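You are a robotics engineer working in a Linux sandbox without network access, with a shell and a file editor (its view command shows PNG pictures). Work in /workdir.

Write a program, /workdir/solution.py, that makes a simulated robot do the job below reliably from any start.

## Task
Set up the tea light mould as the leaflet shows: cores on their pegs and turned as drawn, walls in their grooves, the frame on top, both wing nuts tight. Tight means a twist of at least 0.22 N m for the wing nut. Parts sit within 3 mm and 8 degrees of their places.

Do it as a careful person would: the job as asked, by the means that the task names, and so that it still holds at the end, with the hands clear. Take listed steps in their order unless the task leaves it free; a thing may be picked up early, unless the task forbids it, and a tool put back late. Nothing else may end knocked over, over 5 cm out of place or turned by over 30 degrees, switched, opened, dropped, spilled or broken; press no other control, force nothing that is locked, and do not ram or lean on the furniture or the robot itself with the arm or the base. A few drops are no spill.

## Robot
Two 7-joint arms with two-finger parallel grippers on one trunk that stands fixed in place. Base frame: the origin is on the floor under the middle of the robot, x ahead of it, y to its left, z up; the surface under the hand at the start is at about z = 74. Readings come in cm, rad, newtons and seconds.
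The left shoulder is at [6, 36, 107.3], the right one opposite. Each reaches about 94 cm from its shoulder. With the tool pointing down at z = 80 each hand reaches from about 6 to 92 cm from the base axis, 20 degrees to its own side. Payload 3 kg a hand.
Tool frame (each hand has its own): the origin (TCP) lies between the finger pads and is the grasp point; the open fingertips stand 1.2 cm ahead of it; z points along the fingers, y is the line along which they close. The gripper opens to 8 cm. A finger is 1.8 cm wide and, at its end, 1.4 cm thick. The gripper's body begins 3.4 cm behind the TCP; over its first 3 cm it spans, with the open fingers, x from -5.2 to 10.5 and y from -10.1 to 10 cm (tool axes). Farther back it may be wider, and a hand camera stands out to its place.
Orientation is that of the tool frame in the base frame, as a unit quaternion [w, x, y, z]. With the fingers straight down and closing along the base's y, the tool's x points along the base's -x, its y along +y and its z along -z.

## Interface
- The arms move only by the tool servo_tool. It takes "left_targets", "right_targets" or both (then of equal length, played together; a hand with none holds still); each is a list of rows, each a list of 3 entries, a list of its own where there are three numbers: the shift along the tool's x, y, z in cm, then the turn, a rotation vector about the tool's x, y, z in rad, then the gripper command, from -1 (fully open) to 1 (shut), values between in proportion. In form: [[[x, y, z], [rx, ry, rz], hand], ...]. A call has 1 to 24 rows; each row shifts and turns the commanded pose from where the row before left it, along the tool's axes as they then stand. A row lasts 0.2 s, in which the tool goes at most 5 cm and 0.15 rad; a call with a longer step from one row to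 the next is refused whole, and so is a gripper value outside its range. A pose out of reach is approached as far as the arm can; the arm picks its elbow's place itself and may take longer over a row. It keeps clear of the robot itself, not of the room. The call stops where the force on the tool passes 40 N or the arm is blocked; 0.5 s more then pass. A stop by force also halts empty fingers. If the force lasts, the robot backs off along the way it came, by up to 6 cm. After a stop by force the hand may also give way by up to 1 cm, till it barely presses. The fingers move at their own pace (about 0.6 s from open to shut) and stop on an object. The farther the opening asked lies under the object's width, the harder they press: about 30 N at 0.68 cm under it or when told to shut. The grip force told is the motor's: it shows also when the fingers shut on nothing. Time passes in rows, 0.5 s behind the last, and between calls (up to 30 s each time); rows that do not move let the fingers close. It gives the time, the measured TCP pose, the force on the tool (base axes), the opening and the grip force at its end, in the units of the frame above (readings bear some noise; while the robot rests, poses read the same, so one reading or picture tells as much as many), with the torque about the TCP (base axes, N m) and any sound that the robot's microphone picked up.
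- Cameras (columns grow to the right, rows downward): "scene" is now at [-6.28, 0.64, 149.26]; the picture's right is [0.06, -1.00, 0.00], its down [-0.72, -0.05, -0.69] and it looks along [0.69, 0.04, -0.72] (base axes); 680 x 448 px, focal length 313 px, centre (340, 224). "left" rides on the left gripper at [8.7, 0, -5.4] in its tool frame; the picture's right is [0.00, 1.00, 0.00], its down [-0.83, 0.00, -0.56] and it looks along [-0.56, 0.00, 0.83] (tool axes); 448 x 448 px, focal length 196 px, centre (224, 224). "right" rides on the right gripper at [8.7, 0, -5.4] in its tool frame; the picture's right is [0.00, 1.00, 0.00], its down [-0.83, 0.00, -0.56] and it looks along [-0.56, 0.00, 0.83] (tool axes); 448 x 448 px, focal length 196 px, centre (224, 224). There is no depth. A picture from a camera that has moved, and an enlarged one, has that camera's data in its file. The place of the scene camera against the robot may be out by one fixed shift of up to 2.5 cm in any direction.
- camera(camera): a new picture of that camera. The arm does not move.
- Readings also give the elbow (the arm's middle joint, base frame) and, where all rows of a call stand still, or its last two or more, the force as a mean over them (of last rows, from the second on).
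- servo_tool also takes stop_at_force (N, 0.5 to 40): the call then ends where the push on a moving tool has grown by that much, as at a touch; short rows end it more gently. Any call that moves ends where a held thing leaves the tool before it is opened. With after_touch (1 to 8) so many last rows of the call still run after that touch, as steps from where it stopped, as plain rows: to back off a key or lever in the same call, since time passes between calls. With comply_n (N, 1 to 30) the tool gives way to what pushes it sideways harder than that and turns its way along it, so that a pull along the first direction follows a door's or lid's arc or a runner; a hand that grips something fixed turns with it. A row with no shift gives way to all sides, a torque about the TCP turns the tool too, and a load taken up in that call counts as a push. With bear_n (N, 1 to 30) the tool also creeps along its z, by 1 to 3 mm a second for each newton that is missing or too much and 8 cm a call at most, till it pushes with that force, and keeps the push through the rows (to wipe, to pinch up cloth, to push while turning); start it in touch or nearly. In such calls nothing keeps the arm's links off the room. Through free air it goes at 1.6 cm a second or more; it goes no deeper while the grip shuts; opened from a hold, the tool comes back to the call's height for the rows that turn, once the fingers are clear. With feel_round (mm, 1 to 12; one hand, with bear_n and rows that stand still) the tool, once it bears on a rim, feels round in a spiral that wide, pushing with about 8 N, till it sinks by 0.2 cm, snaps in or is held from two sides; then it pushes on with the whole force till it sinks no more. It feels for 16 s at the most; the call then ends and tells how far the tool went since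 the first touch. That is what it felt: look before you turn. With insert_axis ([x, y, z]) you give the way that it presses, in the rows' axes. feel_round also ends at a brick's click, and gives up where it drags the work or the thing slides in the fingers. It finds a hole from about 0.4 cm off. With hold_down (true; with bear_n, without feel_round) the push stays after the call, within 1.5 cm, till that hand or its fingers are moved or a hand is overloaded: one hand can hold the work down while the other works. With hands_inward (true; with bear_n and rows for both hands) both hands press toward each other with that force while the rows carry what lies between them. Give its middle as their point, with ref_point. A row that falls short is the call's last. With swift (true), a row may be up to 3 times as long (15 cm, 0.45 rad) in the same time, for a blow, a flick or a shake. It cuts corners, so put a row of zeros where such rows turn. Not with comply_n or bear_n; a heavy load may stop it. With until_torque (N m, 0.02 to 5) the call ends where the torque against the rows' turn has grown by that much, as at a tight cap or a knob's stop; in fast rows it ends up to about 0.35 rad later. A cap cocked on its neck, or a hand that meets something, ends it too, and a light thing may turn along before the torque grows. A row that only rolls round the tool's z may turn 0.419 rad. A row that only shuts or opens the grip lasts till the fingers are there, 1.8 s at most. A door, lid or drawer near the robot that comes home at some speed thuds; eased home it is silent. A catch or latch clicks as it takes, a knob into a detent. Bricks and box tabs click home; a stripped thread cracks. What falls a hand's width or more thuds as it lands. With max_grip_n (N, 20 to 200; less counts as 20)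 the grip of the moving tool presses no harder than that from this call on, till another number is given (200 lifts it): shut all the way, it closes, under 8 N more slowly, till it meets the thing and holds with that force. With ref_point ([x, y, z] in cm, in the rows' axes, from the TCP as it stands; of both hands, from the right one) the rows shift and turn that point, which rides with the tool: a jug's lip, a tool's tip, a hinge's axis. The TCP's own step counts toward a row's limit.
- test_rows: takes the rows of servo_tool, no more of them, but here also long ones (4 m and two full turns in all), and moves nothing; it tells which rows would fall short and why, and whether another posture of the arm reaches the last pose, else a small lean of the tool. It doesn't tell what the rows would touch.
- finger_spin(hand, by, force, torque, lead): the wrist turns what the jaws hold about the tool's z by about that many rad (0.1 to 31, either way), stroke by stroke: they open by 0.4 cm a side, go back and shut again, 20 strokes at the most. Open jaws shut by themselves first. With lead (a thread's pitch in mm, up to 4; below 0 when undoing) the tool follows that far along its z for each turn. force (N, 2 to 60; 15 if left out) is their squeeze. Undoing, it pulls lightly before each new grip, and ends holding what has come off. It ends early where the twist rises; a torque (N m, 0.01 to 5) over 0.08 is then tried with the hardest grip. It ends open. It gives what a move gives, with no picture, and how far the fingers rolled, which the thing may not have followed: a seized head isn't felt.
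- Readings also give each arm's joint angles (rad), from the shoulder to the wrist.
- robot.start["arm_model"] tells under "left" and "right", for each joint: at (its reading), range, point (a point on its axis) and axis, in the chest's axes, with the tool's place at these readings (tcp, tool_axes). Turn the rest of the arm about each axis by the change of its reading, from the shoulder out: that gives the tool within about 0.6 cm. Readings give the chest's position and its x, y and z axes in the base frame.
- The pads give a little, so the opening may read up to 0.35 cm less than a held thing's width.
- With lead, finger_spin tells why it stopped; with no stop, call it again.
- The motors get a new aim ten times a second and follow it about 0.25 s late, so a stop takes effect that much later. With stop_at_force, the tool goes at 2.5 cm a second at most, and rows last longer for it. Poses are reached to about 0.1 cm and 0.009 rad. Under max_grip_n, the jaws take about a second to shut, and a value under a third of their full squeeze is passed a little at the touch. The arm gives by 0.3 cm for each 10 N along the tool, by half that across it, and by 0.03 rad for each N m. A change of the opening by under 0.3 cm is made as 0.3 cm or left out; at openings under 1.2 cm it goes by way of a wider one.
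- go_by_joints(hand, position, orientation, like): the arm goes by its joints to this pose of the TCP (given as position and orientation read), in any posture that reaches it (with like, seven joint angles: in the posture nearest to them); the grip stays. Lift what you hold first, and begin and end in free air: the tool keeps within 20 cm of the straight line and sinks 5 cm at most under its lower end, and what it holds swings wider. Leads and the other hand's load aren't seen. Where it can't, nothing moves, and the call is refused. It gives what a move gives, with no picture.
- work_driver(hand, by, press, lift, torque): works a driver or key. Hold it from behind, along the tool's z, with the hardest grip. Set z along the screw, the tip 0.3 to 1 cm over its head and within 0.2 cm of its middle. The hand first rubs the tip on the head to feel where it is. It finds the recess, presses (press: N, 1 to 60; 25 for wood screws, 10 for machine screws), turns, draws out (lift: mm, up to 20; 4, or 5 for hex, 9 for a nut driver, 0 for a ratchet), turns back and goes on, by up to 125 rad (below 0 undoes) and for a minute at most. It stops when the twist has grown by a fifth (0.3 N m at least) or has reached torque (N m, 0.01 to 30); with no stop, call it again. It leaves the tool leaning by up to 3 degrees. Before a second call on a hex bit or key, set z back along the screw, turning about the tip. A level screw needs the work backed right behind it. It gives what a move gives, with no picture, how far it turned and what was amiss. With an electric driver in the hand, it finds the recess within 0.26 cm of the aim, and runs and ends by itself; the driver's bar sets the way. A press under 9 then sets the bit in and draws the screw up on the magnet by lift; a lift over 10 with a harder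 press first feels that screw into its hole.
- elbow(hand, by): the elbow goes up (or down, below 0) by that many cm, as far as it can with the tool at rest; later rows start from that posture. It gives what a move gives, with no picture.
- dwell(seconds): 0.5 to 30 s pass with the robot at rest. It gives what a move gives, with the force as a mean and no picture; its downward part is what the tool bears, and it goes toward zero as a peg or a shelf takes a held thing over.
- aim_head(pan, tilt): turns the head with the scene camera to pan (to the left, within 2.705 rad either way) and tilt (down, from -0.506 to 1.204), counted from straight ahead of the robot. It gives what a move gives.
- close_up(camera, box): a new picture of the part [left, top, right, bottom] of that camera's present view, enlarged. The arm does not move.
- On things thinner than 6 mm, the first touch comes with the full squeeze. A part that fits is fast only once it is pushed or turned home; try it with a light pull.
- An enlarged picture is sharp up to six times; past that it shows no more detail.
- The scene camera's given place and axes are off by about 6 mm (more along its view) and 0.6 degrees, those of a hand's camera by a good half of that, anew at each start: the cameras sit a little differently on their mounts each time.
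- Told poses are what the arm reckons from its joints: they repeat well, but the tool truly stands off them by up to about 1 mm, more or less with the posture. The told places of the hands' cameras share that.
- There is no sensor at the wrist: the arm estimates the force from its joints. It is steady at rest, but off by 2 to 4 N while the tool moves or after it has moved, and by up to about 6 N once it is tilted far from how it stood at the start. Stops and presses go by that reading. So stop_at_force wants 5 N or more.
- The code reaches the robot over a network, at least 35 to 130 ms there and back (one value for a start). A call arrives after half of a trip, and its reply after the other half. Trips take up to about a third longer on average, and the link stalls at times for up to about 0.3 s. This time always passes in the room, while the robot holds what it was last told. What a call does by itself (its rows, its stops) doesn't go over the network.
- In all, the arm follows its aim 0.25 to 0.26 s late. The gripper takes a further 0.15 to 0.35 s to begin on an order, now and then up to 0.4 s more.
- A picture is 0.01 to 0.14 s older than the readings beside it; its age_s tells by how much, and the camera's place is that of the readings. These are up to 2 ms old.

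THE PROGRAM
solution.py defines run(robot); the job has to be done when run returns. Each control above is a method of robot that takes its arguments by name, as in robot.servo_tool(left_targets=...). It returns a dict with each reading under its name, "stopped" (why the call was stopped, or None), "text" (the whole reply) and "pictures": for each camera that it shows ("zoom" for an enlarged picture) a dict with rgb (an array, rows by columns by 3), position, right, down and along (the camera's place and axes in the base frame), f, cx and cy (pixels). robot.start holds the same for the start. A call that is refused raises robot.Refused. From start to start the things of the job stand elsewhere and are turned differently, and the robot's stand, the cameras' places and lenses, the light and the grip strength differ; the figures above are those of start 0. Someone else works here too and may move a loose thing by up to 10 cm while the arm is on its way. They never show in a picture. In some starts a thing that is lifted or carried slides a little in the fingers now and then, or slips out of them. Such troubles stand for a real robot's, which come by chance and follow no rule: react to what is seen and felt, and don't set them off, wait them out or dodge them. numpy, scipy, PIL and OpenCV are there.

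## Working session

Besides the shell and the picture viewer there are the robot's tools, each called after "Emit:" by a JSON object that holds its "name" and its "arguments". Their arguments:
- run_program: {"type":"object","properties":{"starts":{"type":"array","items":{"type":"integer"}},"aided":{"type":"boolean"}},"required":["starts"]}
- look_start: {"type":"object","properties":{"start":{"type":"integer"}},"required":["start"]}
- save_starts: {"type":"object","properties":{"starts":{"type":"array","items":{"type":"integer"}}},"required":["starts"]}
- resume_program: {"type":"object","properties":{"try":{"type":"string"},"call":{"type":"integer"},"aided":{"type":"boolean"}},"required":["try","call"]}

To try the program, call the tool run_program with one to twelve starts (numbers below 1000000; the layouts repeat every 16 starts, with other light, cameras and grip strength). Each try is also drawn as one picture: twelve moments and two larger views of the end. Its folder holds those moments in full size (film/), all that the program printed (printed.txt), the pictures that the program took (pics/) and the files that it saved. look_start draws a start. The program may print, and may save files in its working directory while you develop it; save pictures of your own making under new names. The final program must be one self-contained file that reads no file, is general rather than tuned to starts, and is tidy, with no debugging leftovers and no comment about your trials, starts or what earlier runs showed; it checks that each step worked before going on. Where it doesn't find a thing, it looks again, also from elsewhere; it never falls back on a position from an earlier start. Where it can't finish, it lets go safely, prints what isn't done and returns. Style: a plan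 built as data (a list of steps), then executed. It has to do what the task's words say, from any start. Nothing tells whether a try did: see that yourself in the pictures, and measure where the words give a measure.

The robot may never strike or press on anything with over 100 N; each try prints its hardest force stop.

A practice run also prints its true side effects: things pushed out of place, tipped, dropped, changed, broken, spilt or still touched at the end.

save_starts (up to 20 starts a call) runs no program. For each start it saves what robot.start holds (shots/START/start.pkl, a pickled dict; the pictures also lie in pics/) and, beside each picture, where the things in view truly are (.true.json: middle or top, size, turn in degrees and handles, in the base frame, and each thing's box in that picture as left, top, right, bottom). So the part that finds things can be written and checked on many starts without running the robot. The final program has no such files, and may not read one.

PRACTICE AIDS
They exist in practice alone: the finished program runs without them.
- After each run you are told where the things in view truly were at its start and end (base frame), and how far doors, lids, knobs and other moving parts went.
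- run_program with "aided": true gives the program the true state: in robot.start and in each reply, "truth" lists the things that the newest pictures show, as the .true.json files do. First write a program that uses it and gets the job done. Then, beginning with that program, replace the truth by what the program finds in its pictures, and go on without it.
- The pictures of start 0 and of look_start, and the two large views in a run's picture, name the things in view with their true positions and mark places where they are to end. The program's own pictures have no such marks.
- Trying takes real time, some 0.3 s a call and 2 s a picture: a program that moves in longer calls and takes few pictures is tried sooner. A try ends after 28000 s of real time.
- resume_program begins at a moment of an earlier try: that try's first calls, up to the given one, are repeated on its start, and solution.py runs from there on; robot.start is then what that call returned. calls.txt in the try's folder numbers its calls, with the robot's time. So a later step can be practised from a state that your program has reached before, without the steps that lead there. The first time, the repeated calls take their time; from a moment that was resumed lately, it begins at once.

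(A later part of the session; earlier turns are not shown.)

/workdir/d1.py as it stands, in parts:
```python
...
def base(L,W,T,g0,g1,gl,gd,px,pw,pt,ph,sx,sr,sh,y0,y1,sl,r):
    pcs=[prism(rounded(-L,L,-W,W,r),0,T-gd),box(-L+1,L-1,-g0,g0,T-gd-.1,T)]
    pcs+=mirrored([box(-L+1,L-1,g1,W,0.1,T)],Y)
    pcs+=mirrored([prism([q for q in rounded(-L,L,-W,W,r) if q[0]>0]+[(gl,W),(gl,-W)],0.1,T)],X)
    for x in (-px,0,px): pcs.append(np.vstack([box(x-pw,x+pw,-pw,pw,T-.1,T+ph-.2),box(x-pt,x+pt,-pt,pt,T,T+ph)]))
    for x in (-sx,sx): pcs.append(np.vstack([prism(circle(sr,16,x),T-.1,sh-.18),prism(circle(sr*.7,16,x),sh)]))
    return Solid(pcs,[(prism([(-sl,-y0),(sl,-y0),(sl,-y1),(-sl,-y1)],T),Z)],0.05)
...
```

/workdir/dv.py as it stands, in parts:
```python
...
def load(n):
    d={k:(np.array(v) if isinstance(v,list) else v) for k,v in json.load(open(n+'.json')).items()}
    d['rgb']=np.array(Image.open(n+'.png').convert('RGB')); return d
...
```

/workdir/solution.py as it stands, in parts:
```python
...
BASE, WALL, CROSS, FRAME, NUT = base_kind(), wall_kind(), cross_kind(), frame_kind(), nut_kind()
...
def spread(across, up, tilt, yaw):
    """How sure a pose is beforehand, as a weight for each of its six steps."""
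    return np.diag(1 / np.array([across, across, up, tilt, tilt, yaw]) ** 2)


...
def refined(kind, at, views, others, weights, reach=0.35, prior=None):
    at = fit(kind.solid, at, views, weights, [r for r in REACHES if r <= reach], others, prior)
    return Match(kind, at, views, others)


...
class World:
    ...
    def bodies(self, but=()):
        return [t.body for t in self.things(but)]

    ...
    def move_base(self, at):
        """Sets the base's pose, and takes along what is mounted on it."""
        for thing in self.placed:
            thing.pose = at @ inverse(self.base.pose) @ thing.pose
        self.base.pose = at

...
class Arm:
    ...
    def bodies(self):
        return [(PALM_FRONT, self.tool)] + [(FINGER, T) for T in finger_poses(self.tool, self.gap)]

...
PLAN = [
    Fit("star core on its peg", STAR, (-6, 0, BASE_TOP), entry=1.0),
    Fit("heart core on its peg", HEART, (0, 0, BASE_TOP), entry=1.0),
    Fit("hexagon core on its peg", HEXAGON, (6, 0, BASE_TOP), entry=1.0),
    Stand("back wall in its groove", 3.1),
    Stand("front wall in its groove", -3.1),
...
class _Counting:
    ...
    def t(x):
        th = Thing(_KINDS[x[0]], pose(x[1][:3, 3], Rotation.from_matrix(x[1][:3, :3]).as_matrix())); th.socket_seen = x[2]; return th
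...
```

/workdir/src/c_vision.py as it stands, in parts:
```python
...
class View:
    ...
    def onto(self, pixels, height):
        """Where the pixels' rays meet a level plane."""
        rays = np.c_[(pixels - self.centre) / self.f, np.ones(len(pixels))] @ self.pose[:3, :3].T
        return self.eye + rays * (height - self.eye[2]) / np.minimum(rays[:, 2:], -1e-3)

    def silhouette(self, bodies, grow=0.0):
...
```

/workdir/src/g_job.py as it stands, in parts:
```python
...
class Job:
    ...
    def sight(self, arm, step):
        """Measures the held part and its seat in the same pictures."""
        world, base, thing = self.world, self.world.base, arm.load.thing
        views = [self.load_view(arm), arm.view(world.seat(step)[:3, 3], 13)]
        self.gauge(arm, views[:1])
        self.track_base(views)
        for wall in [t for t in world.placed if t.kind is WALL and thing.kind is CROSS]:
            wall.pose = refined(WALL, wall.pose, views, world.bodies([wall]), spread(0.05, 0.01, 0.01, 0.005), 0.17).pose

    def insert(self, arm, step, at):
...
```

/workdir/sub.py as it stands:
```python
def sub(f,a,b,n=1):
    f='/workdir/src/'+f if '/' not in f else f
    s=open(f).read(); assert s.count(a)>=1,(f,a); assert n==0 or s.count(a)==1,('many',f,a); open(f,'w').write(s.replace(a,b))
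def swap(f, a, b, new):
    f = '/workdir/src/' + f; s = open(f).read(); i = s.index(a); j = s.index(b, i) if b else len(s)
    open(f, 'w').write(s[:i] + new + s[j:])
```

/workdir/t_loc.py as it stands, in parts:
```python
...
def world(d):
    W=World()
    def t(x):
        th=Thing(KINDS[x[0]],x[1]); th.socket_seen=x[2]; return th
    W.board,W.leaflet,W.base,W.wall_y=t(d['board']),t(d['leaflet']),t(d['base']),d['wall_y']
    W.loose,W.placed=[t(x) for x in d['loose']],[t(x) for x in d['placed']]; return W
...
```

```bash
cd /workdir; head -40 runs/044_start315/log.txt | cut -c1-200
```

```text
 647 STEP second wing nut on its stud cp 646
 657     o001_loc_wing e0.79 c0.70 [48.42 22.34 74.53] moved [ 0.03  0.01 -0.11] up [-0.02  0.9  -0.43] off level 0.23
 676 STEP second wing nut on its stud cp 667
 682     o002_loc_wing e0.73 c0.75 [48.33 25.78 74.64] moved [-0.09 -0.06  0.11] up [ 0.    0.88 -0.48] off level 0.01
 683   move wing nut right cost 48.0 w1.98 tilt 0>6 [ 59.78 -23.13  76.07] grasp [0.   0.46 0.47]
 691     o003_tr_wing e0.74 c0.61 [ 0.03  0.1  -0.  ] [0.1 0.  0.2]
 700   gap 1.79 23.0 [-0.5, -1.1, 3.4]
 703     o004_tr_wing e0.69 c0.64 [ 0.1  -0.03  0.15] [ 0.9 -0.8  0.8]
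 703   move wing nut right cost 30.4 w1.79 tilt 0>20 [ 58.96 -23.72  76.37] grasp [0.09 0.36 0.59]
 712     o005_tr_wing e0.74 c0.55 [ 0.1  -0.04 -0.04] [ 0.6 -1.4  1.3]
 720 STEP second wing nut on its stud cp 695
 725     o006_loc_wing e0.74 c0.73 [ 60.   -24.01  75.46] moved [0.17 0.01 0.01] up [-0.    0.88 -0.48] off level 0.01
 727   move wing nut right cost 23.7 w3.68 tilt 34>52 [ 60.38 -24.03  75.23] grasp [-0.    0.99  0.85]
 734     o007_tr_wing e0.85 c0.64 [ 0.02 -0.   -0.01] [ 0. -0. -0.]
 738   gap 3.69 23.6 [-1.0, -1.8, 3.9]
 740     o008_tr_wing e0.89 c0.47 [-0.19 -0.03  0.06] [-1.3 -1.9  0. ]
 741   move wing nut right cost 12.3 w3.69 tilt 35>52 [ 60.34 -24.03  75.18] grasp [0.11 1.01 1.06]
 752     o009_tr_wing e0.87 c0.48 [-0.1  -0.23 -0.13] [-0.3 -1.2  0.3]
 758 STEP second wing nut on its stud cp 724
 764     o010_loc_wing e0.80 c0.50 [ 60.52 -24.02  75.82] moved [ 0.69  0.01 -0.  ] up [-0.  0.  1.] off level 0.01
 765   move wing nut right cost 0.1 w3.72 tilt 0>0 home grasp [0.  0.  1.7]
 767     o011_tr_wing e0.85 c0.46 [-0. -0. -0.] [ 0.  0. -0.]
 770   gap 3.69 23.6 [-1.3, 0.4, 0.6]
 772     o012_tr_wing e0.91 c0.59 [-0.   -0.12 -0.01] [0.1 2.  0. ]
 772   move wing nut right cost 0.2 w3.69 tilt 0>2 home grasp [-0.13 -0.03  1.7 ]
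 777     o013_tr_wing e0.90 c0.89 [ 0.09 -0.13 -0.04] [ 0.   0.1 -0.1]
 777     o014_tr_mould e0.82 c0.65 [-0.11  0.02 -0.  ] [0.  0.  0.1]
 780     o015_tr_wing e0.88 c0.88 [ 0.   -0.    0.01] [-0.1 -0.1 -0.2]
 780     o016_tr_mould e0.81 c0.61 [ 0.01 -0.    0.  ] [-0.  -0.   0.1]
 786 insert 0 0 left -0.14 [-0.3, -0.6, 0.7]
 796     o017_tr_mould e0.72 c0.62 [-0.02  0.05 -0.  ] [-0.   0.  -0.3]
 796   check first wing nut e0.71 [ 0.02  0.05 -0.13] 1.13  
 797   check second wing nu e0.78 [ 0.01 -0.01 -0.23] 2.14  
 797 STEP both wing nuts tight cp 760
 803     o018_tr_mould e0.81 c0.75 [ 0.   -0.03 -0.01] [ 0.1 -0.1 -0.3]
 803   check first wing nut e0.87 [ 0.03  0.   -0.12] 1.08  
 808   gap 1.44 23.1 [0.1, 1.3, -1.2]
 820     o019_tr_mould e0.73 c0.74 [-0.01  0.1   0.  ] [-0.1 -0.   0.4]
 820   check second wing nu e0.84 [ 0.01 -0.   -0.16] 2.05  
 840   gap 1.44 23.2 [-0.5, 0.6, 0.6]
```

Emit:
{"name": "resume_program", "arguments": {"try": "043_start315", "call": 694}}

```text
start 315: the program ran to its end; ended at 1462 s after 230 calls; force stops 0; side effects: none; picture: runs/045_start315/film.png
truly, at the start (base frame, cm): mould base middle [69.0, -0.2, 78.8], turned -83.0 degrees; star core middle [54.8, -23.4, 76.1], turned -22.0 degrees; heart core middle [64.9, 22.8, 76.1], turned -108.0 degrees; hexagon core middle [79.4, -10.1, 76.1], turned 120.0 degrees; grooved wall middle [72.3, 36.8, 77.0], turned -43.0 degrees; grooved wall middle [64.2, -29.1, 77.0], turned -118.0 degrees; cross wall middle [51.6, 16.0, 76.8], turned -124.0 degrees; cross wall middle [77.8, 14.3, 76.8], turned -14.0 degrees; cross wall middle [81.8, 4.4, 76.8], turned 13.0 degrees; cross wall middle [84.5, -20.1, 76.8], turned -144.0 degrees; clamp frame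 middle [56.4, -3.1, 75.3], turned -88.0 degrees; wing nut middle [48.5, 22.4, 74.6], turned -173.0 degrees; wing nut middle [74.0, -33.5, 75.5], turned 154.0 degrees; work board middle [68.1, -2.8, 74.4], turned -88.0 degrees
truly, at the end (base frame, cm): mould base middle [68.9, -0.2, 78.8], turned -84.0 degrees; star core middle [68.4, 5.8, 77.7], turned -84.0 degrees; heart core middle [68.8, -0.3, 77.7], turned -83.0 degrees; hexagon core middle [69.5, -6.2, 77.7], turned 96.0 degrees; grooved wall middle [65.8, -0.5, 78.1], turned -84.0 degrees; grooved wall middle [71.9, 0.1, 78.1], turned 96.0 degrees; cross wall middle [69.2, -3.2, 78.4], turned -84.0 degrees; cross wall middle [68.5, 2.7, 78.4], turned -84.0 degrees; cross wall middle [69.8, -9.2, 78.4], turned 96.0 degrees; cross wall middle [67.9, 8.7, 78.4], turned -84.0 degrees; clamp frame middle [68.8, -0.2, 80.9], turned -84.0 degrees; wing nut middle [70.1, -12.1, 82.4], turned 132.0 degrees; wing nut middle [67.6, 11.6, 82.4], turned 26.0 degrees
The mould is set up.
```

```bash
cd /workdir; head -24 runs/045_start315/log.txt | cut -c1-180; grep -c TROUBLE runs/044_start315/log.txt runs/045_start315/log.txt; cat build.py; diff -r src src_bak43 | head -60
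```

```text
  49 STEP second wing nut on its stud cp 694
  55     o001_loc_wing e0.74 c0.78 [47.81 21.18 74.64] moved [-1.08  1.45 -0.01] up [ 0.    0.88 -0.48] off level 0.01
  56   move wing nut right cost 47.3 w1.98 tilt 0>6 [ 59.78 -24.93  76.07] grasp [0.   0.46 0.47]
  62     o002_tr_wing e0.83 c0.62 [0.03 0.06 0.  ] [ 0. -0. -1.]
  69   gap 1.79 23.5 [-0.7, 1.1, 2.8]
  73     o003_tr_wing e0.81 c0.58 [ 0.01 -0.13  0.  ] [ 0.2 -0.9  0.5]
  73   move wing nut right cost 31.0 w1.79 tilt 0>3 [ 59.81 -24.93  76.01] grasp [0.06 0.52 0.57]
  79     o004_tr_wing e0.80 c0.59 [-0.04  0.03  0.04] [ 0.3 -0.5 -0.1]
  86 STEP second wing nut on its stud cp 721
  92     o005_loc_wing e0.75 c0.61 [ 60.19 -24.33  75.55] moved [ 0.36 -0.3   0.1 ] up [ 0.28  0.96 -0.01] off level 0.06
  94   move wing nut right cost 17.6 w3.68 tilt 29>34 [ 63.23 -36.4   75.15] grasp [0.24 0.8  1.22]
  97     o006_tr_wing e0.73 c0.74 [ 0.03 -0.05 -0.  ] [ 0.  -0.  -0.1]
 100   gap 3.61 23.2 [-2.6, 0.3, 1.7]
 103     o007_tr_wing e0.73 c0.62 [-0.05  0.05 -0.09] [-0.3 -0.2  0.5]
 103   move wing nut right cost 10.0 w3.61 tilt 29>34 [ 63.23 -36.4   75.15] grasp [0.22 0.9  1.16]
 109     o008_tr_wing e0.84 c0.58 [-0.02 -0.08  0.1 ] [-0.7 -0.1 -0.2]
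 115 STEP second wing nut on its stud cp 746
 121     o009_loc_wing e0.70 c0.46 [ 63.24 -36.55  75.83] moved [ 0.02 -0.63  0.01] up [0. 0. 1.] off level 0.01
 122   move wing nut right cost 0.1 w3.72 tilt 0>0 home grasp [0.  0.  1.7]
 127     o010_tr_wing e0.84 c0.45 [-0.07  0.   -0.  ] [ 0.  -0.   0.5]
 130   gap 3.69 23.0 [-1.8, 1.0, -0.3]
 132     o011_tr_wing e0.85 c0.47 [-0.09 -0.02 -0.08] [ 2.   0.7 -0. ]
 132   move wing nut right cost 0.2 w3.69 tilt 0>2 home grasp [-0.09 -0.02  1.78]
 136     o012_tr_wing e0.90 c0.75 [-0.06 -0.02 -0.04] [ 0.1  0.3 -0.2]
runs/044_start315/log.txt:0
runs/045_start315/log.txt:0
import glob,sys
parts=[open(f).read().strip('\n') for f in sorted(glob.glob('/workdir/src/[a-y]_*.py'))]
src='\n\n\n'.join(parts)+'\n'
if __name__=='__main__':
    extra=''.join('\n\n'+open(a).read() for a in sys.argv[1:])
    if not extra: src=''.join(l for l in src.splitlines(True) if not l.strip().startswith(('note(','_calviews(')))
    open('/workdir/solution.py','w').write(src+extra)
    compile(src+extra,'solution.py','exec'); print(len(src.splitlines()),'lines')
else:
    open('/workdir/_sol.py','w').write(src)
diff -r src/b_parts.py src_bak43/b_parts.py
43,44c43,44
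<     across = unit(np.cross(axis, Z if abs(axis[2]) < 0.5 else Y))
<     up = np.cross(across, axis)
---
>     up = Z if abs(axis[2]) < 0.5 else Y
>     across = np.cross(axis, up)
221,223c221,222
<     for side in (-1, 1):
<         holds += grasps(Y, (1.5 * side, 0, 1.5), 0.36, (0.4, 0.3), (-0.5, -0.2), (0, 0.4), cost=7)
<         holds += grasps(unit((0, 0.48 * side, 0.88)), (0, -0.29 * side, 0.88), 1.98, (0.2, 0.2), (-0.66,), cost=9)
---
>     for x in (-1.5, 1.5):
>         holds += grasps(Y, (x, 0, 1.5), 0.36, (0.4, 0.3), (-0.5, -0.2), (0, 0.4), cost=7)
diff -r src/d_world.py src_bak43/d_world.py
50,52c50,51
<     def before_board(self, point):
<         """How far a point lies off the board towards the table's near edge."""
<         return BOARD.solid.low[1] - apply(inverse(self.board.pose), point)[1]
---
>     def near_table_edge(self, point):
>         return apply(inverse(self.board.pose), point)[1] < BOARD.solid.low[1] - 2
diff -r src/f_planner.py src_bak43/f_planner.py
394c394
<                     or world.before_board(after.middle) > max(2, world.before_board(middle) + 0.1)):
---
>                     or world.near_table_edge(after.middle)):
```

```bash
cd /workdir; python3 build.py; awk 'length>120 {print FILENAME": "FNR": "length": "$0}' solution.py; grep -n "note(\|_calviews\|print(\|open(\|pickle\|truth\|#" solution.py | cut -c1-170; python3 -m pyflakes solution.py 2>&1 | head; cat src/a_geometry.py
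```

```text
2559 lines
solution.py: 2006: 121:         world.move_base(refined(BASE, base.pose, views, world.bodies([base]), spread(0.1, 0.01, 0.002, 0.01), 0.17).pose)
solution.py: 2187: 121:             wall.pose = refined(WALL, wall.pose, views, world.bodies([wall]), spread(0.05, 0.01, 0.01, 0.005), 0.17).pose
9:# ---------------------------------------------------------------- poses (cm, rad)
93:# ---------------------------------------------------------------- solids
220:# ---------------------------------------------------------------- the hand (tool axes)
248:# ---------------------------------------------------------------- the parts
478:# ---------------------------------------------------------------- pictures
480:# Colours as (log red / green, log blue / green), in light and in shade.
645:# ---------------------------------------------------------------- fitting shapes to pictures
895:# ---------------------------------------------------------------- what stands where
1119:# ---------------------------------------------------------------- the arms
1122:# Balls that hold an arm: share of the way from elbow to wrist, offset towards the trunk, radius.
1162:    # ------------------------------------------------------------ readings
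1189:    # ------------------------------------------------------------ the model
1259:    # ------------------------------------------------------------ moving
1355:    # ------------------------------------------------------------ looking
1371:# ---------------------------------------------------------------- planning
1476:    # ------------------------------------------------------------ ways
1573:    # ------------------------------------------------------------ grasps and places
1807:# ---------------------------------------------------------------- the work
1825:    # ------------------------------------------------------------ going about
1860:    # ------------------------------------------------------------ finding things
2058:    # ------------------------------------------------------------ handling
2246:    # ------------------------------------------------------------ the nuts
2313:    # ------------------------------------------------------------ keeping order
2419:# ---------------------------------------------------------------- the plan
2553:            print(f"Trouble: {trouble}.")
2559:    print("Not done: " + "; ".join(undone) + "." if undone else "The mould is set up.")
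python3.13: No module named pyflakes
import contextlib
import itertools

import cv2
import numpy as np
from scipy.spatial import ConvexHull, cKDTree
from scipy.spatial.transform import Rotation

# ---------------------------------------------------------------- poses (cm, rad)

X, Y, Z = np.eye(3)
CHANCE = np.random.default_rng(1)


def unit(v):
    v = np.asarray(v, float)
    return v / np.maximum(np.linalg.norm(v, axis=-1, keepdims=True), 1e-12)


def turn(vector):
    return Rotation.from_rotvec(vector).as_matrix()


def turn_vector(R):
    return Rotation.from_matrix(R).as_rotvec()


def pose(p=(0, 0, 0), R=np.eye(3)):
    """A 4 x 4 pose, or a stack of them."""
    T = np.zeros(np.broadcast_shapes(np.shape(p)[:-1], np.shape(R)[:-2]) + (4, 4))
    T[..., :3, :3], T[..., :3, 3], T[..., 3, 3] = R, p, 1
    return T


def inverse(T):
    R = np.swapaxes(T[..., :3, :3], -1, -2)
    return pose(-(R @ T[..., :3, 3:])[..., 0], R)


def apply(T, points):
    moved = np.atleast_2d(points) @ np.swapaxes(T[..., :3, :3], -1, -2) + T[..., None, :3, 3]
    return moved if np.ndim(points) > 1 else moved[..., 0, :]


def shifted(T, by):
    return pose(T[..., :3, 3] + by, T[..., :3, :3])


def backed(T, by):
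    """T drawn back along its own z."""
    return shifted(T, -by * T[..., :3, 2])


def nudged(T, step):
    """T shifted by step[:3] and turned about its own origin by step[3:], in the outer axes."""
    return pose(T[:3, 3] + step[:3], turn(step[3:]) @ T[:3, :3])


def difference(A, B):
    """The step that nudges B into A."""
    return np.r_[A[:3, 3] - B[:3, 3], turn_vector(A[:3, :3] @ B[:3, :3].T)]


def apart(A, B):
    """Distance and angle between two poses."""
    step = difference(A, B)
    return np.linalg.norm(step[:3]), np.linalg.norm(step[3:])


def between(A, B, step, angle):
    """Poses on the straight way from A to B, without A, at most a step and an angle apart."""
    way = difference(B, A)
    count = int(max(1, np.ceil(np.linalg.norm(way[:3]) / step), np.ceil(np.linalg.norm(way[3:]) / angle)))
    return [nudged(A, way * k / count) for k in range(1, count + 1)]


def swing(a, b):
    """The least turn that takes direction a into direction b."""
    return Rotation.align_vectors([b], [a])[0].as_matrix()


def distinct(rotations, symmetries, angle):
    """Indices of those rotations that differ by the angle from all before, up to the symmetries."""
    keep, left = [], np.ones(len(rotations), bool)
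    for i, R in enumerate(rotations):
        if left[i]:
            keep.append(i)
            trace = np.einsum("nij,sij->ns", rotations, R @ symmetries).max(1)
            left &= trace < 1 + 2 * np.cos(angle)
    return keep


# ---------------------------------------------------------------- solids


def box(x0, x1, y0, y1, z0, z1):
    return np.array(list(itertools.product((x0, x1), (y0, y1), (z0, z1))), float)


def prism(outline, *heights):
    return np.array([(x, y, z) for x, y in outline for z in heights], float)


def circle(radius, count=16, x=0.0, y=0.0):
    a = np.arange(count) * 2 * np.pi / count
    return np.c_[x + radius * np.cos(a), y + radius * np.sin(a)]


def rounded(x0, x1, y0, y1, r):
    centres = itertools.product((x0 + r, x1 - r), (y0 + r, y1 - r))
    return np.vstack([circle(r, 12, x, y) for x, y in centres])


def mirrored(pieces, *axes):
    for axis in axes:
        pieces = pieces + [p * (1 - 2 * axis) for p in pieces]
    return pieces


def spaced(a, b, step):
    count = max(1, int(round(np.linalg.norm(b - a) / step)))
    return a + np.outer((np.arange(count) + 0.5) / count, b - a)


def thinned(points, cell):
    """One point out of each cell of a grid, the first that lies in it."""
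    return points[np.unique(np.floor(points / cell), axis=0, return_index=True)[1]]


class Solid:
    """A union of convex pieces, with points along the edges that a camera can see.

    marks are closed outlines drawn on a face, given as (corners, the face's normal).
    """

    def __init__(self, pieces, marks=(), bevel=0.0, step=0.25):
        hulls = [ConvexHull(piece) for piece in pieces]
        self.pieces = [h.points[h.vertices] for h in hulls]
        self.planes = [np.unique(h.equations.round(6), axis=0) for h in hulls]
        self.corners = np.vstack(self.pieces)
        self.low, self.high = self.corners.min(0), self.corners.max(0)
        self.middle = (self.low + self.high) / 2
        self.radius = np.linalg.norm(self.corners - self.middle, axis=1).max()
        rows = []
        for h in hulls:
            for i, neighbours in enumerate(h.neighbors):
                for j in neighbours[neighbours > i]:
                    n1, n2 = h.equations[i, :3], h.equations[j, :3]
                    if n1 @ n2 < 0.9999:
                        a, b = h.points[np.intersect1d(h.simplices[i], h.simplices[j])]
                        cut = bevel * (max(abs(n1[2]), abs(n2[2])) > 0.99)
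                        rows += [np.r_[p, unit(b - a), n1, n2, cut] for p in spaced(a, b, step)]
        rows = np.array(rows)
        out = np.ones(len(rows), bool)
        for n in (rows[:, 6:9], rows[:, 9:12]):
            out &= self.distance(rows[:, :3] + 0.02 * n) > 0.005
        rows = list(rows[out])
        for corners, n in marks:
            for a, b in zip(corners, np.roll(corners, 1, axis=0)):
                rows += [np.r_[p, unit(b - a), n, n, -1] for p in spaced(a, b, step)]
        rows = np.array(rows)
        self.p, self.t, self.n1, self.n2 = np.split(rows[:, :12], 4, axis=1)
        self.bevel = np.maximum(rows[:, 12], 0)
        self.marked = rows[:, 12] < 0
        self.sharp = (np.sum(self.n1 * self.n2, axis=1) < 0.5) | self.marked
        faces = [spaced(p, c, 4 * step) for h in hulls for a, b, c in h.points[h.simplices]
                 for p in spaced(a, b, 4 * step)]
        skin = np.vstack([thinned(np.vstack([self.corners, self.p]), 1.5 * step),
                          thinned(np.vstack(faces), 4 * step)])
        self.skin = skin[self.distance(skin) > -0.01]

    def distance(self, points):
        """A lower bound of the distance from the solid, below zero inside."""
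        return np.min([(points @ q[:, :3].T + q[:, 3]).max(-1) for q in self.planes], axis=0)

    def room(self, poses, points, most=3.0):
        """How far the solid stays from the points at each of the poses, up to a limit."""
        room = np.full(len(poses), most)
        if len(poses):
            middles = apply(poses, self.middle)
            low, high = middles.min(0) - self.radius - most, middles.max(0) + self.radius + most
            points = points[np.all((points > low) & (points < high), axis=1)].astype(np.float32)
        for first in range(0, len(poses), 100):
            local = apply(inverse(poses[first:first + 100]).astype(np.float32), points)
            near = np.ones(local.shape[:2], bool)
            for k in range(3):
                near &= (local[..., k] > self.low[k] - most) & (local[..., k] < self.high[k] + most)
            np.minimum.at(room, first + np.nonzero(near)[0], self.distance(local[near]))
        return room

    def hides(self, eye, points, grow=0.0):
        """Which of the points lie behind the solid, seen from the eye."""
        hidden = np.zeros(len(points), bool)
        for q in self.planes:
            start = q[:, :3] @ eye + q[:, 3] - grow
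            rate = (points - eye) @ q[:, :3].T
            cut = -start / np.where(np.abs(rate) < 1e-9, 1e-9, rate)
            enter = np.where(rate <= -1e-9, cut, 0).max(1)
            leave = np.where(rate > -1e-9, cut, 1).min(1)
            hidden |= np.maximum(enter, 0) < np.minimum(leave, 1)
        return hidden

    def edges(self, eye):
        """The edges in sight: points, outward normals, and which are outline and which marks."""
        sight = unit(eye - self.p)
        a, b = np.sum(self.n1 * sight, axis=1), np.sum(self.n2 * sight, axis=1)
        outline = (a > 0) != (b > 0)
        keep = outline | (self.sharp & (np.minimum(a, b) > 0.1))
        keep &= np.abs(np.sum(self.t * sight, axis=1)) < 0.97
        keep[keep] = ~self.hides(eye, self.p[keep], -0.01)
        p, t, n1, n2, cut = (v[keep] for v in (self.p, self.t, self.n1, self.n2, self.bevel))
        outline = outline[keep]
        m = unit(np.cross(t, sight[keep]))
        m *= np.where(np.sum(m * (n1 + n2), axis=1) < 0, -1, 1)[:, None]
        least = np.minimum(np.sum(m * n1, axis=1), np.sum(m * n2, axis=1))
        p = p - cut[:, None] * np.where(outline[:, None], m * least[:, None], (n1 + n2) / 2)
        return p, m, outline, self.marked[keep]
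```

```bash
cd /workdir; cat src/c_vision.py
```

```text
# ---------------------------------------------------------------- pictures

# Colours as (log red / green, log blue / green), in light and in shade.
SHADES = [("purple", 0.1, 0.29), ("wood", 0.11, -0.2), ("grey", 0.01, 0.02), ("wood", 0.2, -0.45),
          ("pink", 0.36, 0.14), ("pink", 0.8, 0.2), ("blue", -0.4, 0.36), ("blue", -1.0, 0.5),
          ("yellow", 0.08, -0.7), ("yellow", 0.25, -1.4), ("green", -0.45, -0.2),
          ("orange", 0.55, -0.55)]


def chroma(rgb):
    return np.log((rgb[..., [0, 2]] + 4) / (rgb[..., 1:2] + 4))


def colour_cast(picture):
    """The shift of a camera's colours that shows most of the board, the table and grey at once."""
    seen = chroma(cv2.GaussianBlur(np.asarray(picture["rgb"], np.float32), (0, 0), 1)).reshape(-1, 2)
    shifts, score = np.linspace(-0.305, 0.305, 62), 0
    for (_, a, b), width in zip(SHADES, (2, 3, 5)):
        counts = np.histogram2d(*seen.T, bins=(shifts + a, shifts + b))[0]
        score = score + np.log(cv2.GaussianBlur(counts, (0, 0), width) + 1)
    return shifts[list(np.unravel_index(score.argmax(), score.shape))] + 0.005


def in_sight(eye, points, bodies, grow=0.0):
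    """Which of the points none of the bodies hides."""
    clear = np.ones(len(points), bool)
    if len(points):
        middle = points.mean(0)
        size = np.linalg.norm(points - middle, axis=1).max() + grow
        for solid, at in bodies:
            way, to = middle - eye, apply(at, solid.middle) - eye
            if np.linalg.norm(to - way * np.clip(to @ way / (way @ way), 0, 1)) < size + solid.radius:
                back = inverse(at)
                clear &= ~solid.hides(apply(back, eye), apply(back, points), grow)
    return clear


class Thing:
    """Something of a known kind at a pose in the room."""

    def __init__(self, kind, at):
        self.kind, self.pose, self.examined = kind, at, False
        self.forget_socket()

    def forget_socket(self):
        """A core that looks alike from several sides may hide its socket in any of these turns."""
        self.socket_seen = len(self.kind.variants) <= 2

    @property
    def middle(self):
        return apply(self.pose, self.kind.pivot)

    @property
    def skin(self):
        return apply(self.pose, self.kind.solid.skin)

    @property
    def body(self):
        return self.kind.solid, self.pose


class Assembly:
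    """Things taken as one shape, in the axes of the first, that is matched like a kind."""

    def __init__(self, things):
        first = things[0]
        self.bodies = [(t.kind.solid, inverse(first.pose) @ t.pose) for t in things]
        self.middle, self.colour, self.shiny = first.kind.solid.middle, first.kind.colour, False
        self.solid, self.seen = self, []

    def edges(self, eye):
        """As those of a solid; they are worked out anew only for an eye well away from earlier ones."""
        for known, edges in self.seen:
            if np.linalg.norm(known - eye) < 2.5:
                return edges
        found = []
        for body in self.bodies:
            solid, at = body
            p, m, outline, marked = solid.edges(apply(inverse(at), eye))
            keep = in_sight(eye, apply(at, p), [b for b in self.bodies if b is not body], 0.08)
            found.append((apply(at, p)[keep], m[keep] @ at[:3, :3].T, outline[keep], marked[keep]))
        self.seen.append((eye, [np.concatenate(v) for v in zip(*found)]))
        return self.seen[-1][1]


class View:
    """A picture with its camera's pose, and the bodies known to stand in front of the camera."""

    def __init__(self, picture, cast, mount=np.eye(4), bodies=()):
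        self.rgb = np.asarray(picture["rgb"], np.float32)
        axes = np.c_[picture["right"], picture["down"], picture["along"]]
        self.told = pose(picture["position"], Rotation.from_matrix(axes).as_matrix())
        self.pose = self.told @ mount
        self.f, self.centre = picture["f"], np.array([picture["cx"], picture["cy"]]) - 0.5
        self.size = np.array(self.rgb.shape[1::-1])
        self.bodies = list(bodies)
        self.blurs, self.drawn = {}, {}
        smooth = self.blurred(0.7)
        colours = chroma(smooth) - np.float32(cast)
        self.shade = np.argmin([np.sum((colours - np.float32(s[1:])) ** 2, -1) for s in SHADES], axis=0)
        self.shade[smooth.min(-1) > 240] = [s[0] for s in SHADES].index("grey")
        self.lit = smooth.max(-1) > 25

    @property
    def eye(self):
        return self.pose[:3, 3]

    def blurred(self, sigma):
        sigma = 2 ** (round(2 * np.log2(sigma)) / 2)
        if sigma not in self.blurs:
            self.blurs[sigma] = cv2.GaussianBlur(self.rgb, (0, 0), sigma)
        return self.blurs[sigma]

    def mask(self, colour):
        return np.array([s[0] == colour for s in SHADES])[self.shade] & self.lit

    def project(self, points):
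        """Pixels of the points, and the pixels to a cm there (0 behind the camera)."""
        local = apply(inverse(self.pose), points)
        scale = self.f / np.maximum(local[..., 2], 0.5)
        return self.centre + local[..., :2] * scale[..., None], scale * (local[..., 2] > 0.5)

    def shows(self, points, border=0):
        uv, scale = self.project(points)
        return (scale > 0) & np.all((uv >= border) & (uv <= self.size - 1 - border), axis=-1)

    def sample(self, image, points):
        """The image at the points, 0 where they lie outside it."""
        u, v = np.clip(self.project(points)[0].round(), 0, self.size - 1).astype(int).T
        return image[v, u] * self.shows(points)

    def onto(self, pixels, height):
        """Where the pixels' rays meet a level plane."""
        rays = np.c_[(pixels - self.centre) / self.f, np.ones(len(pixels))] @ self.pose[:3, :3].T
        return self.eye + rays * (height - self.eye[2]) / np.minimum(rays[:, 2:], -1e-3)

    def silhouette(self, bodies, grow=0.0):
        image = np.zeros(self.rgb.shape[:2], np.uint8)
        for solid, at in bodies:
            for piece in solid.pieces:
                uv, scale = self.project(apply(at, piece))
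                if scale.any():
                    hull = cv2.convexHull(np.round(16 * uv.clip(-5000, 5000)).astype(np.int32))
                    cv2.fillConvexPoly(image, hull, 1, shift=4)
                    if grow:
                        width = int(np.clip(2 * grow * np.median(scale), 1, 60))
                        cv2.polylines(image, [hull], True, 1, width, shift=4)
        return image > 0

    def known_edges(self, things):
        """The pixels near the edges that the things show."""
        key = b"".join(t.pose.tobytes() for t in things)
        if key not in self.drawn:
            image = np.zeros(self.rgb.shape[:2], np.uint8)
            for thing in things:
                points = apply(thing.pose, thing.kind.solid.edges(apply(inverse(thing.pose), self.eye))[0])
                points = points[self.shows(points)]
                points = points[self.clear(points, [t.body for t in things if t is not thing], 0)]
                for uv, scale in zip(*self.project(points)):
                    cv2.circle(image, tuple(uv.round().astype(int).tolist()), int(2 + 0.16 * scale), 1, -1)
            self.drawn = {key: image > 0}
        return self.drawn[key]

    def clear(self, points, others=(), grow=0.08):
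        return in_sight(self.eye, points, self.bodies + list(others), grow)


# ---------------------------------------------------------------- fitting shapes to pictures

REACHES = (0.7, 0.5, 0.35, 0.25, 0.17, 0.12, 0.08)


class Edges:
    """The edges of a posed solid in a view, each point matched with the nearest step in colour.

    miss is how far (cm) each point must move along its normal to lie on that step.
    """

    def __init__(self, view, solid, at, reach, others=()):
        p, m, outline, marked = solid.edges(apply(inverse(at), view.eye))
        p, m = apply(at, p), m @ at[:3, :3].T
        uv, scale = view.project(p)
        span = np.maximum(reach * scale, 2.0)
        keep = view.shows(p, span[:, None])
        keep[keep] = view.clear(p[keep], others)
        p, m, uv, scale, span = (v[keep] for v in (p, m, uv, scale, span))
        self.p, self.m, self.scale, self.outline, self.marked = p, m, scale, outline[keep], marked[keep]
        self.miss, self.found = np.zeros(len(p)), np.zeros(len(p), bool)
        if not len(p):
            return
        across = (m @ view.pose[:3, :3])[:, :2]
        slant, across = np.linalg.norm(across, axis=1), unit(across)
        k = np.linspace(-1.25, 1.25, 31)
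        sigma = max(0.7, np.median(span) / 12)
        profile = 0
        for aside in (-1.5, 0, 1.5):
            middle = uv + aside * across[:, ::-1] * (1, -1)
            xy = (middle[:, None] + across[:, None] * np.outer(span, k)[..., None]).astype(np.float32)
            profile = profile + cv2.remap(view.blurred(sigma), xy, None, cv2.INTER_CUBIC,
                                          borderMode=cv2.BORDER_REPLICATE) / 3
        slope = np.linalg.norm(profile[:, 2:] - profile[:, :-2], axis=2) * 6 / span[:, None]
        peak = (slope[:, 1:-1] > slope[:, :-2]) & (slope[:, 1:-1] >= slope[:, 2:])
        score = np.sqrt(slope[:, 1:-1]) * peak * np.exp(-1.2 * k[2:-2] ** 2)
        j, i = score.argmax(1) + 1, np.arange(len(p))
        a, b, c = slope[i, j - 1], slope[i, j], slope[i, j + 1]
        self.miss = (k[j + 1] + (a - c) / np.minimum(a - 2 * b + c, -1e-6) / 24) * span * slant / scale
        self.found = (score.max(1) > 0) & (b * max(1, sigma) > 5)

    @property
    def support(self):
        return self.found * np.exp(-(self.miss / np.hypot(0.05, 0.8 / self.scale)) ** 2)


def spread(across, up, tilt, yaw):
    """How sure a pose is beforehand, as a weight for each of its six steps."""
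    return np.diag(1 / np.array([across, across, up, tilt, tilt, yaw]) ** 2)


def fit(solid, at, views, weights, reaches, others=(), prior=None, mount=None):
    """The pose that lays the solid's edges on the pictures' edges, kept near the prior one.

    Given the mount of the views' camera, this is corrected too and returned after the pose.
    """
    centred = pose(solid.middle)
    prior = at if prior is None else prior
    for reach in reaches:
        rows, misses, sure = [], [], []
        for view in views:
            e = Edges(view, solid, at, reach, others)
            p, m = e.p[e.found], e.m[e.found]
            own = m @ view.pose[:3, :3]
            rows.append(np.c_[m, np.cross(p - apply(at, solid.middle), m),
                              -own, np.cross(own, apply(inverse(view.pose), p))])
            misses.append(e.miss[e.found])
            sure.append(0.3 / (0.02 ** 2 + 1 / e.scale[e.found] ** 2))
        count = 6 if mount is None else 12
        A, miss, sure = np.vstack(rows)[:, :count], np.concatenate(misses), np.concatenate(sure)
        W = np.diag(np.r_[np.zeros(6), [4.0] * 3, [1e4] * 3])[:count, :count]
        W[:6, :6] = weights
        off = difference(at @ centred, prior @ centred)
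        if mount is not None:
            off = np.r_[off, difference(mount, np.eye(4))]
        step = np.zeros(count)
        for _ in range(5):
            w = sure / (1 + ((miss - A @ step) / (0.4 * reach)) ** 2) ** 2
            step = np.linalg.solve(A.T @ (A * w[:, None]) + W, A.T @ (w * miss) - W @ off)
        at = nudged(at @ centred, step[:6]) @ inverse(centred)
        if mount is not None:
            mount = mount @ pose(step[6:9], turn(step[9:]))
            for view in views:
                view.pose = view.told @ mount
    return at if mount is None else (at, mount)


class Match:
    """How well a kind at a pose agrees with the views."""

    def __init__(self, kind, at, views, others=()):
        self.pose = at
        support, marks, filled = [], [], []
        for view in views:
            e = Edges(view, kind.solid, at, 0.1, others)
            support.append(e.support)
            marks.append(e.support[e.marked])
            inner = e.p[e.outline] - e.m[e.outline] * np.maximum(0.12, 1.5 / e.scale[e.outline, None])
            filled.append(view.sample(view.mask(kind.colour), inner))
        support, marks, filled = (np.concatenate(v) for v in (support, marks, filled))
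        self.edges = support.sum() / (len(support) + 10)
        self.colour = filled.sum() / (len(filled) + 5)
        self.evidence = np.sum(support - 0.4) + 4 * np.sum(marks - 0.5)
        self.marks = marks.sum() / (len(marks) + 3)
        self.score = self.edges * (0.5 + 0.5 * max(self.colour, 0.6 * kind.shiny))


def outline_slopes(view, colour, things, near, step):
    """Maps of the rims of a colour's patches that the known things leave unexplained.

    The first holds the rim's outward normal as a complex number. Where the colour tells nothing, in
    front of known things of that colour, the second holds the squared normal of any edge.
    """
    mask = cv2.morphologyEx(view.mask(colour).astype(np.float32), cv2.MORPH_OPEN, np.ones((3, 3)))
    sigma = np.clip(0.7 * step * view.project(near)[1], 0.8, 20)
    soft = cv2.GaussianBlur(mask, (0, 0), sigma)
    slope = cv2.Sobel(soft, -1, 1, 0) + 1j * cv2.Sobel(soft, -1, 0, 1)
    hand = view.silhouette(view.bodies, grow=0.5 * step + 0.1)
    hand |= view.silhouette([t.body for t in things if t.kind is LEAFLET and colour == "grey"], grow=1.5)
    blind = view.silhouette([t.body for t in things if t.kind.colour == colour], grow=0.5 * step + 0.1)
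    bright = np.log(view.blurred(1.0).sum(-1) + 30)
    edge = cv2.Sobel(bright, -1, 1, 0) + 1j * cv2.Sobel(bright, -1, 0, 1)
    edge = edge ** 2 / (np.abs(edge) ** 2 + 0.04) * ~view.known_edges(things)
    edge = cv2.GaussianBlur(np.dstack([edge.real, edge.imag]), (0, 0), sigma) @ [1, 1j] * max(1, 0.5 * sigma)
    edge *= (blind & ~hand) / (1 + np.abs(edge))
    maps = [-slope * sigma * 0.31 * ~(blind | hand)] + [1.5 * edge] * bool(edge.any())
    return [np.pad(m.astype(np.complex64), 1) for m in maps]


def sweep(solid, poses, offsets, views, slopes, count=48):
    """For each pose and each offset from it, how well the outline lies on the maps' rims."""
    parallel = np.sum(np.abs(solid.t @ solid.t.T) > 0.99, axis=1)
    draw = np.random.default_rng(0).exponential(size=len(parallel)) * parallel ** 0.7
    pick = np.argsort(draw + 1e6 * solid.marked)[:6 * count]
    p, t, n1, n2 = solid.p[pick], solid.t[pick], solid.n1[pick], solid.n2[pick]
    total = np.zeros((len(poses), len(offsets)), np.float32)
    for view, maps in zip(views, slopes):
        shifts = (offsets @ view.pose[:3, :3]).astype(np.float32)
        for first in range(0, len(poses), 32):
            seen = inverse(view.pose) @ poses[first:first + 32]
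            sight = inverse(seen)[:, None, :3, 3] - p
            outline = (np.sum(sight * n1, -1) > 0) != (np.sum(sight * n2, -1) > 0)
            k = np.argsort(~outline, axis=1, kind="stable")[:, :count]
            m = np.cross(t[k], np.take_along_axis(sight, k[..., None], 1))
            m *= np.sign(np.sum(m * (n1 + n2)[k], -1, keepdims=True))
            m = unit((m @ np.swapaxes(seen[:, :3, :3], 1, 2))[..., :2]) @ [1, -1j]
            used = np.take_along_axis(outline, k, 1)
            share = used / (used.sum(1, keepdims=True) + 1)
            local = apply(seen, p[k]).astype(np.float32)
            x, y, z = (local[..., i, None] + shifts[:, i] for i in range(3))
            scale = np.float32(view.f) / np.maximum(z, 0.5)
            u = np.clip(x * scale + np.float32(view.centre[0] + 1.5), 0, view.size[0] + 1).astype(np.int32)
            v = np.clip(y * scale + np.float32(view.centre[1] + 1.5), 0, view.size[1] + 1).astype(np.int32)
            pixels = v * (view.size[0] + 2) + u
            for power, image in enumerate(maps, 1):
                normals = (share * m ** power).astype(np.complex64)
                total[first:first + 32] += (normals[:, None] @ image.ravel()[pixels])[:, 0].real
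    return total


def lattice(*halves, step):
    axes = [np.arange(-round(h / step), round(h / step) + 1) * step for h in halves]
    return np.array(list(itertools.product(*axes)))


def resting_turns(kind, step):
    """The kind's rests at every heading, so finely that no corner is farther off than the step."""
    count = int(np.ceil(2 * np.pi * kind.solid.radius / step / 12)) * 12
    turns = np.array([turn(2 * np.pi * k / count * Z) @ R for R in kind.rests for k in range(count)])
    return turns[distinct(turns, kind.alike[:, :3, :3], 1.2 * np.pi / count)]


def best_poses(kind, poses, offsets, scores, count):
    """The best scoring poses that are not the same over again, with their scores."""
    found = []
    for i in np.argsort(-scores.max(1))[:30 * count]:
        at = shifted(poses[i], offsets[scores[i].argmax()])
        if len(found) < count and all(mismatch(kind, at, other) > 0.9 for other, _ in found):
            found.append((at, scores[i].max()))
    return found


def mismatch(kind, A, B, turns=None):
    """How far the kind's corners lie apart at most between two poses, up to its symmetry."""
    corners = box(*np.c_[kind.solid.low, kind.solid.high].ravel())
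    turns = kind.alike if turns is None else turns
    return np.linalg.norm(apply(A @ turns, corners) - apply(B, corners), axis=-1).max(-1).min()


def jostled(kind, at, width, count):
    """Poses turned at random about the pivot, so that the corners move by about the width."""
    half = (kind.solid.high - kind.solid.low) / 2
    vectors = CHANCE.normal(size=(count, 3)) * width / np.hypot(np.roll(half, 1), np.roll(half, 2))
    return at @ pose(kind.pivot, turn(vectors)) @ pose(-kind.pivot)


def refined(kind, at, views, others, weights, reach=0.35, prior=None):
    at = fit(kind.solid, at, views, weights, [r for r in REACHES if r <= reach], others, prior)
    return Match(kind, at, views, others)


def tracked(kind, at, views, others, weights, moves=(), enough=0.84):
    """The match of a thing that should be near the pose.

    If that is poor, the moves give other starts, from the best pose so far and from the given one.
    """
    best = max((refined(kind, at, views, others, weights, reach) for reach in (0.17, 0.5)),
               key=lambda m: m.edges)
    for origin, move in itertools.product((best.pose, at), moves):
        if best.edges < enough:
            match = refined(kind, move @ origin, views, others, weights, 0.25)
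            best = match if match.edges > best.edges + 0.03 else best
    return best


def strays(axes, steps):
    """Moves in the room by the steps, which are shifts and turns in the given axes, least first."""
    steps = sorted(steps, key=np.count_nonzero)
    return [axes @ pose(step[:3], turn(step[3:])) @ inverse(axes) for step in steps if any(step)]


def polished(kind, match, views, others, weights):
    """A long wall has so many like edges that a fair match may be askew, or the wrong way round."""
    for _ in range(3 * (kind is WALL)):
        if match.edges < 0.84:
            steps = [way * step for step in np.diag((0.35, 0.3, 0.3, 0.12, 0.025, 0.025)) for way in (1, -1)]
            starts = [match.pose] + [move @ match.pose for move in strays(match.pose @ pose(kind.pivot), steps)]
            best = max((refined(kind, at @ side, views, others, weights, 0.25) for at in starts
                        for side in kind.variants), key=lambda m: m.edges)
            if best.edges < match.edges + 0.02:
                break
            match = best
    return match


def best_variant(kind, at, views, others, like):
    """Of the poses with this outline, the one whose details the views bear out.

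    Where they do not tell, it is the one most like the given pose.
    """
    matches = [Match(kind, at @ v, views, others) for v in kind.alike]
    return max(matches, key=lambda m: m.evidence - apart(m.pose, like)[1])


def stripe_shown(at, views):
    """How much orange the views show where a base at the pose has the stripe that marks its front."""
    spots = apply(at, lattice(4, 0.6, 0, step=0.2) + STRIPE.mean(0))
    return np.mean([view.sample(view.mask("orange"), spots) for view in views])
```

```bash
cd /workdir; cat > /tmp/e.py <<'E'
from sub import sub, swap
sub('a_geometry.py', "import contextlib\nimport itertools\n", '''"""Sets up the tea light mould: cores, walls, frame and wing nuts, as listed in PLAN at the end.

The parts are found by fitting their shapes to the hand cameras' pictures. Each step of the plan is
advanced move by move until a look confirms it; after a trouble the board is surveyed anew.
"""

import contextlib
import itertools
''')
sub('g_job.py', """        world.move_base(refined(BASE, base.pose, views, world.bodies([base]), spread(0.1, 0.01, 0.002, 0.01), 0.17).pose)
""", """        match = refined(BASE, base.pose, views, world.bodies([base]), spread(0.1, 0.01, 0.002, 0.01), 0.17)
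        world.move_base(match.pose)
""")
sub('g_job.py', """        for wall in [t for t in world.placed if t.kind is WALL and thing.kind is CROSS]:
            wall.pose = refined(WALL, wall.pose, views, world.bodies([wall]), spread(0.05, 0.01, 0.01, 0.005), 0.17).pose
""", """        weights = spread(0.05, 0.01, 0.01, 0.005)
        for wall in [t for t in world.placed if t.kind is WALL and thing.kind is CROSS]:
            wall.pose = refined(WALL, wall.pose, views, world.bodies([wall]), weights, 0.17).pose
""")
sub('g_job.py', "        world, base, thing = self.world, self.world.base, arm.load.thing\n", "        world, thing = self.world, arm.load.thing\n")
E
PYTHONPATH=. python3 /tmp/e.py; python3 build.py; awk 'length>120' solution.py | wc -l; python3 - <<'E'
import ast,collections
src=open('/workdir/solution.py').read(); tree=ast.parse(src)
names=collections.Counter()
for n in ast.walk(tree):
    if isinstance(n,ast.Name) and isinstance(n.ctx,ast.Load): names[n.id]+=1
    if isinstance(n,ast.Attribute) and isinstance(n.ctx,ast.Load): names[n.attr]+=1
for n in ast.walk(tree):
    if isinstance(n,(ast.FunctionDef,ast.ClassDef)) and not names[n.name] and not n.name.startswith('__'): print('unused def',n.name)
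    if isinstance(n,ast.Attribute) and isinstance(n.ctx,ast.Store) and not names[n.attr]: print('unused attr',n.attr,n.lineno)
    if isinstance(n,ast.FunctionDef):
        st={x.id for x in ast.walk(n) if isinstance(x,ast.Name) and isinstance(x.ctx,ast.Store)}|{a.arg for a in n.args.args}
        ld={x.id for x in ast.walk(n) if isinstance(x,ast.Name) and isinstance(x.ctx,ast.Load)}
        if st-ld-{'_','self'}: print('unused local',n.name,st-ld-{'_','self'})
for n in tree.body:
    if isinstance(n,ast.Assign):
        for x in ast.walk(n):
            if isinstance(x,ast.Name) and isinstance(x.ctx,ast.Store) and not names[x.id]: print('unused global',x.id)
exec(src); print(len(PLAN))
E
cp solution.py final_v2.py; md5sum solution.py
```

```text
2567 lines
0
unused def run
unused def onto
13
caed83f64d724c866cb6e85ee171ef0b  solution.py
```

```bash
cd /workdir; grep -n "onto(" dev*.py src/* | head; cat > /tmp/e.py <<'E'
from sub import sub, swap
s=open('src/c_vision.py').read()
a=s.index('    def onto('); b=s.index('    def silhouette(')
open('src/c_vision.py','w').write(s[:a]+s[b:])
E
PYTHONPATH=. python3 /tmp/e.py; python3 build.py; python3 -c "exec(open('solution.py').read()); print('ok')"; cp solution.py final_v2.py; md5sum solution.py
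```

```text
src/c_vision.py:132:    def onto(self, pixels, height):
2562 lines
ok
efb9d8b05506f7b8144c56e93f77e39e  solution.py
```

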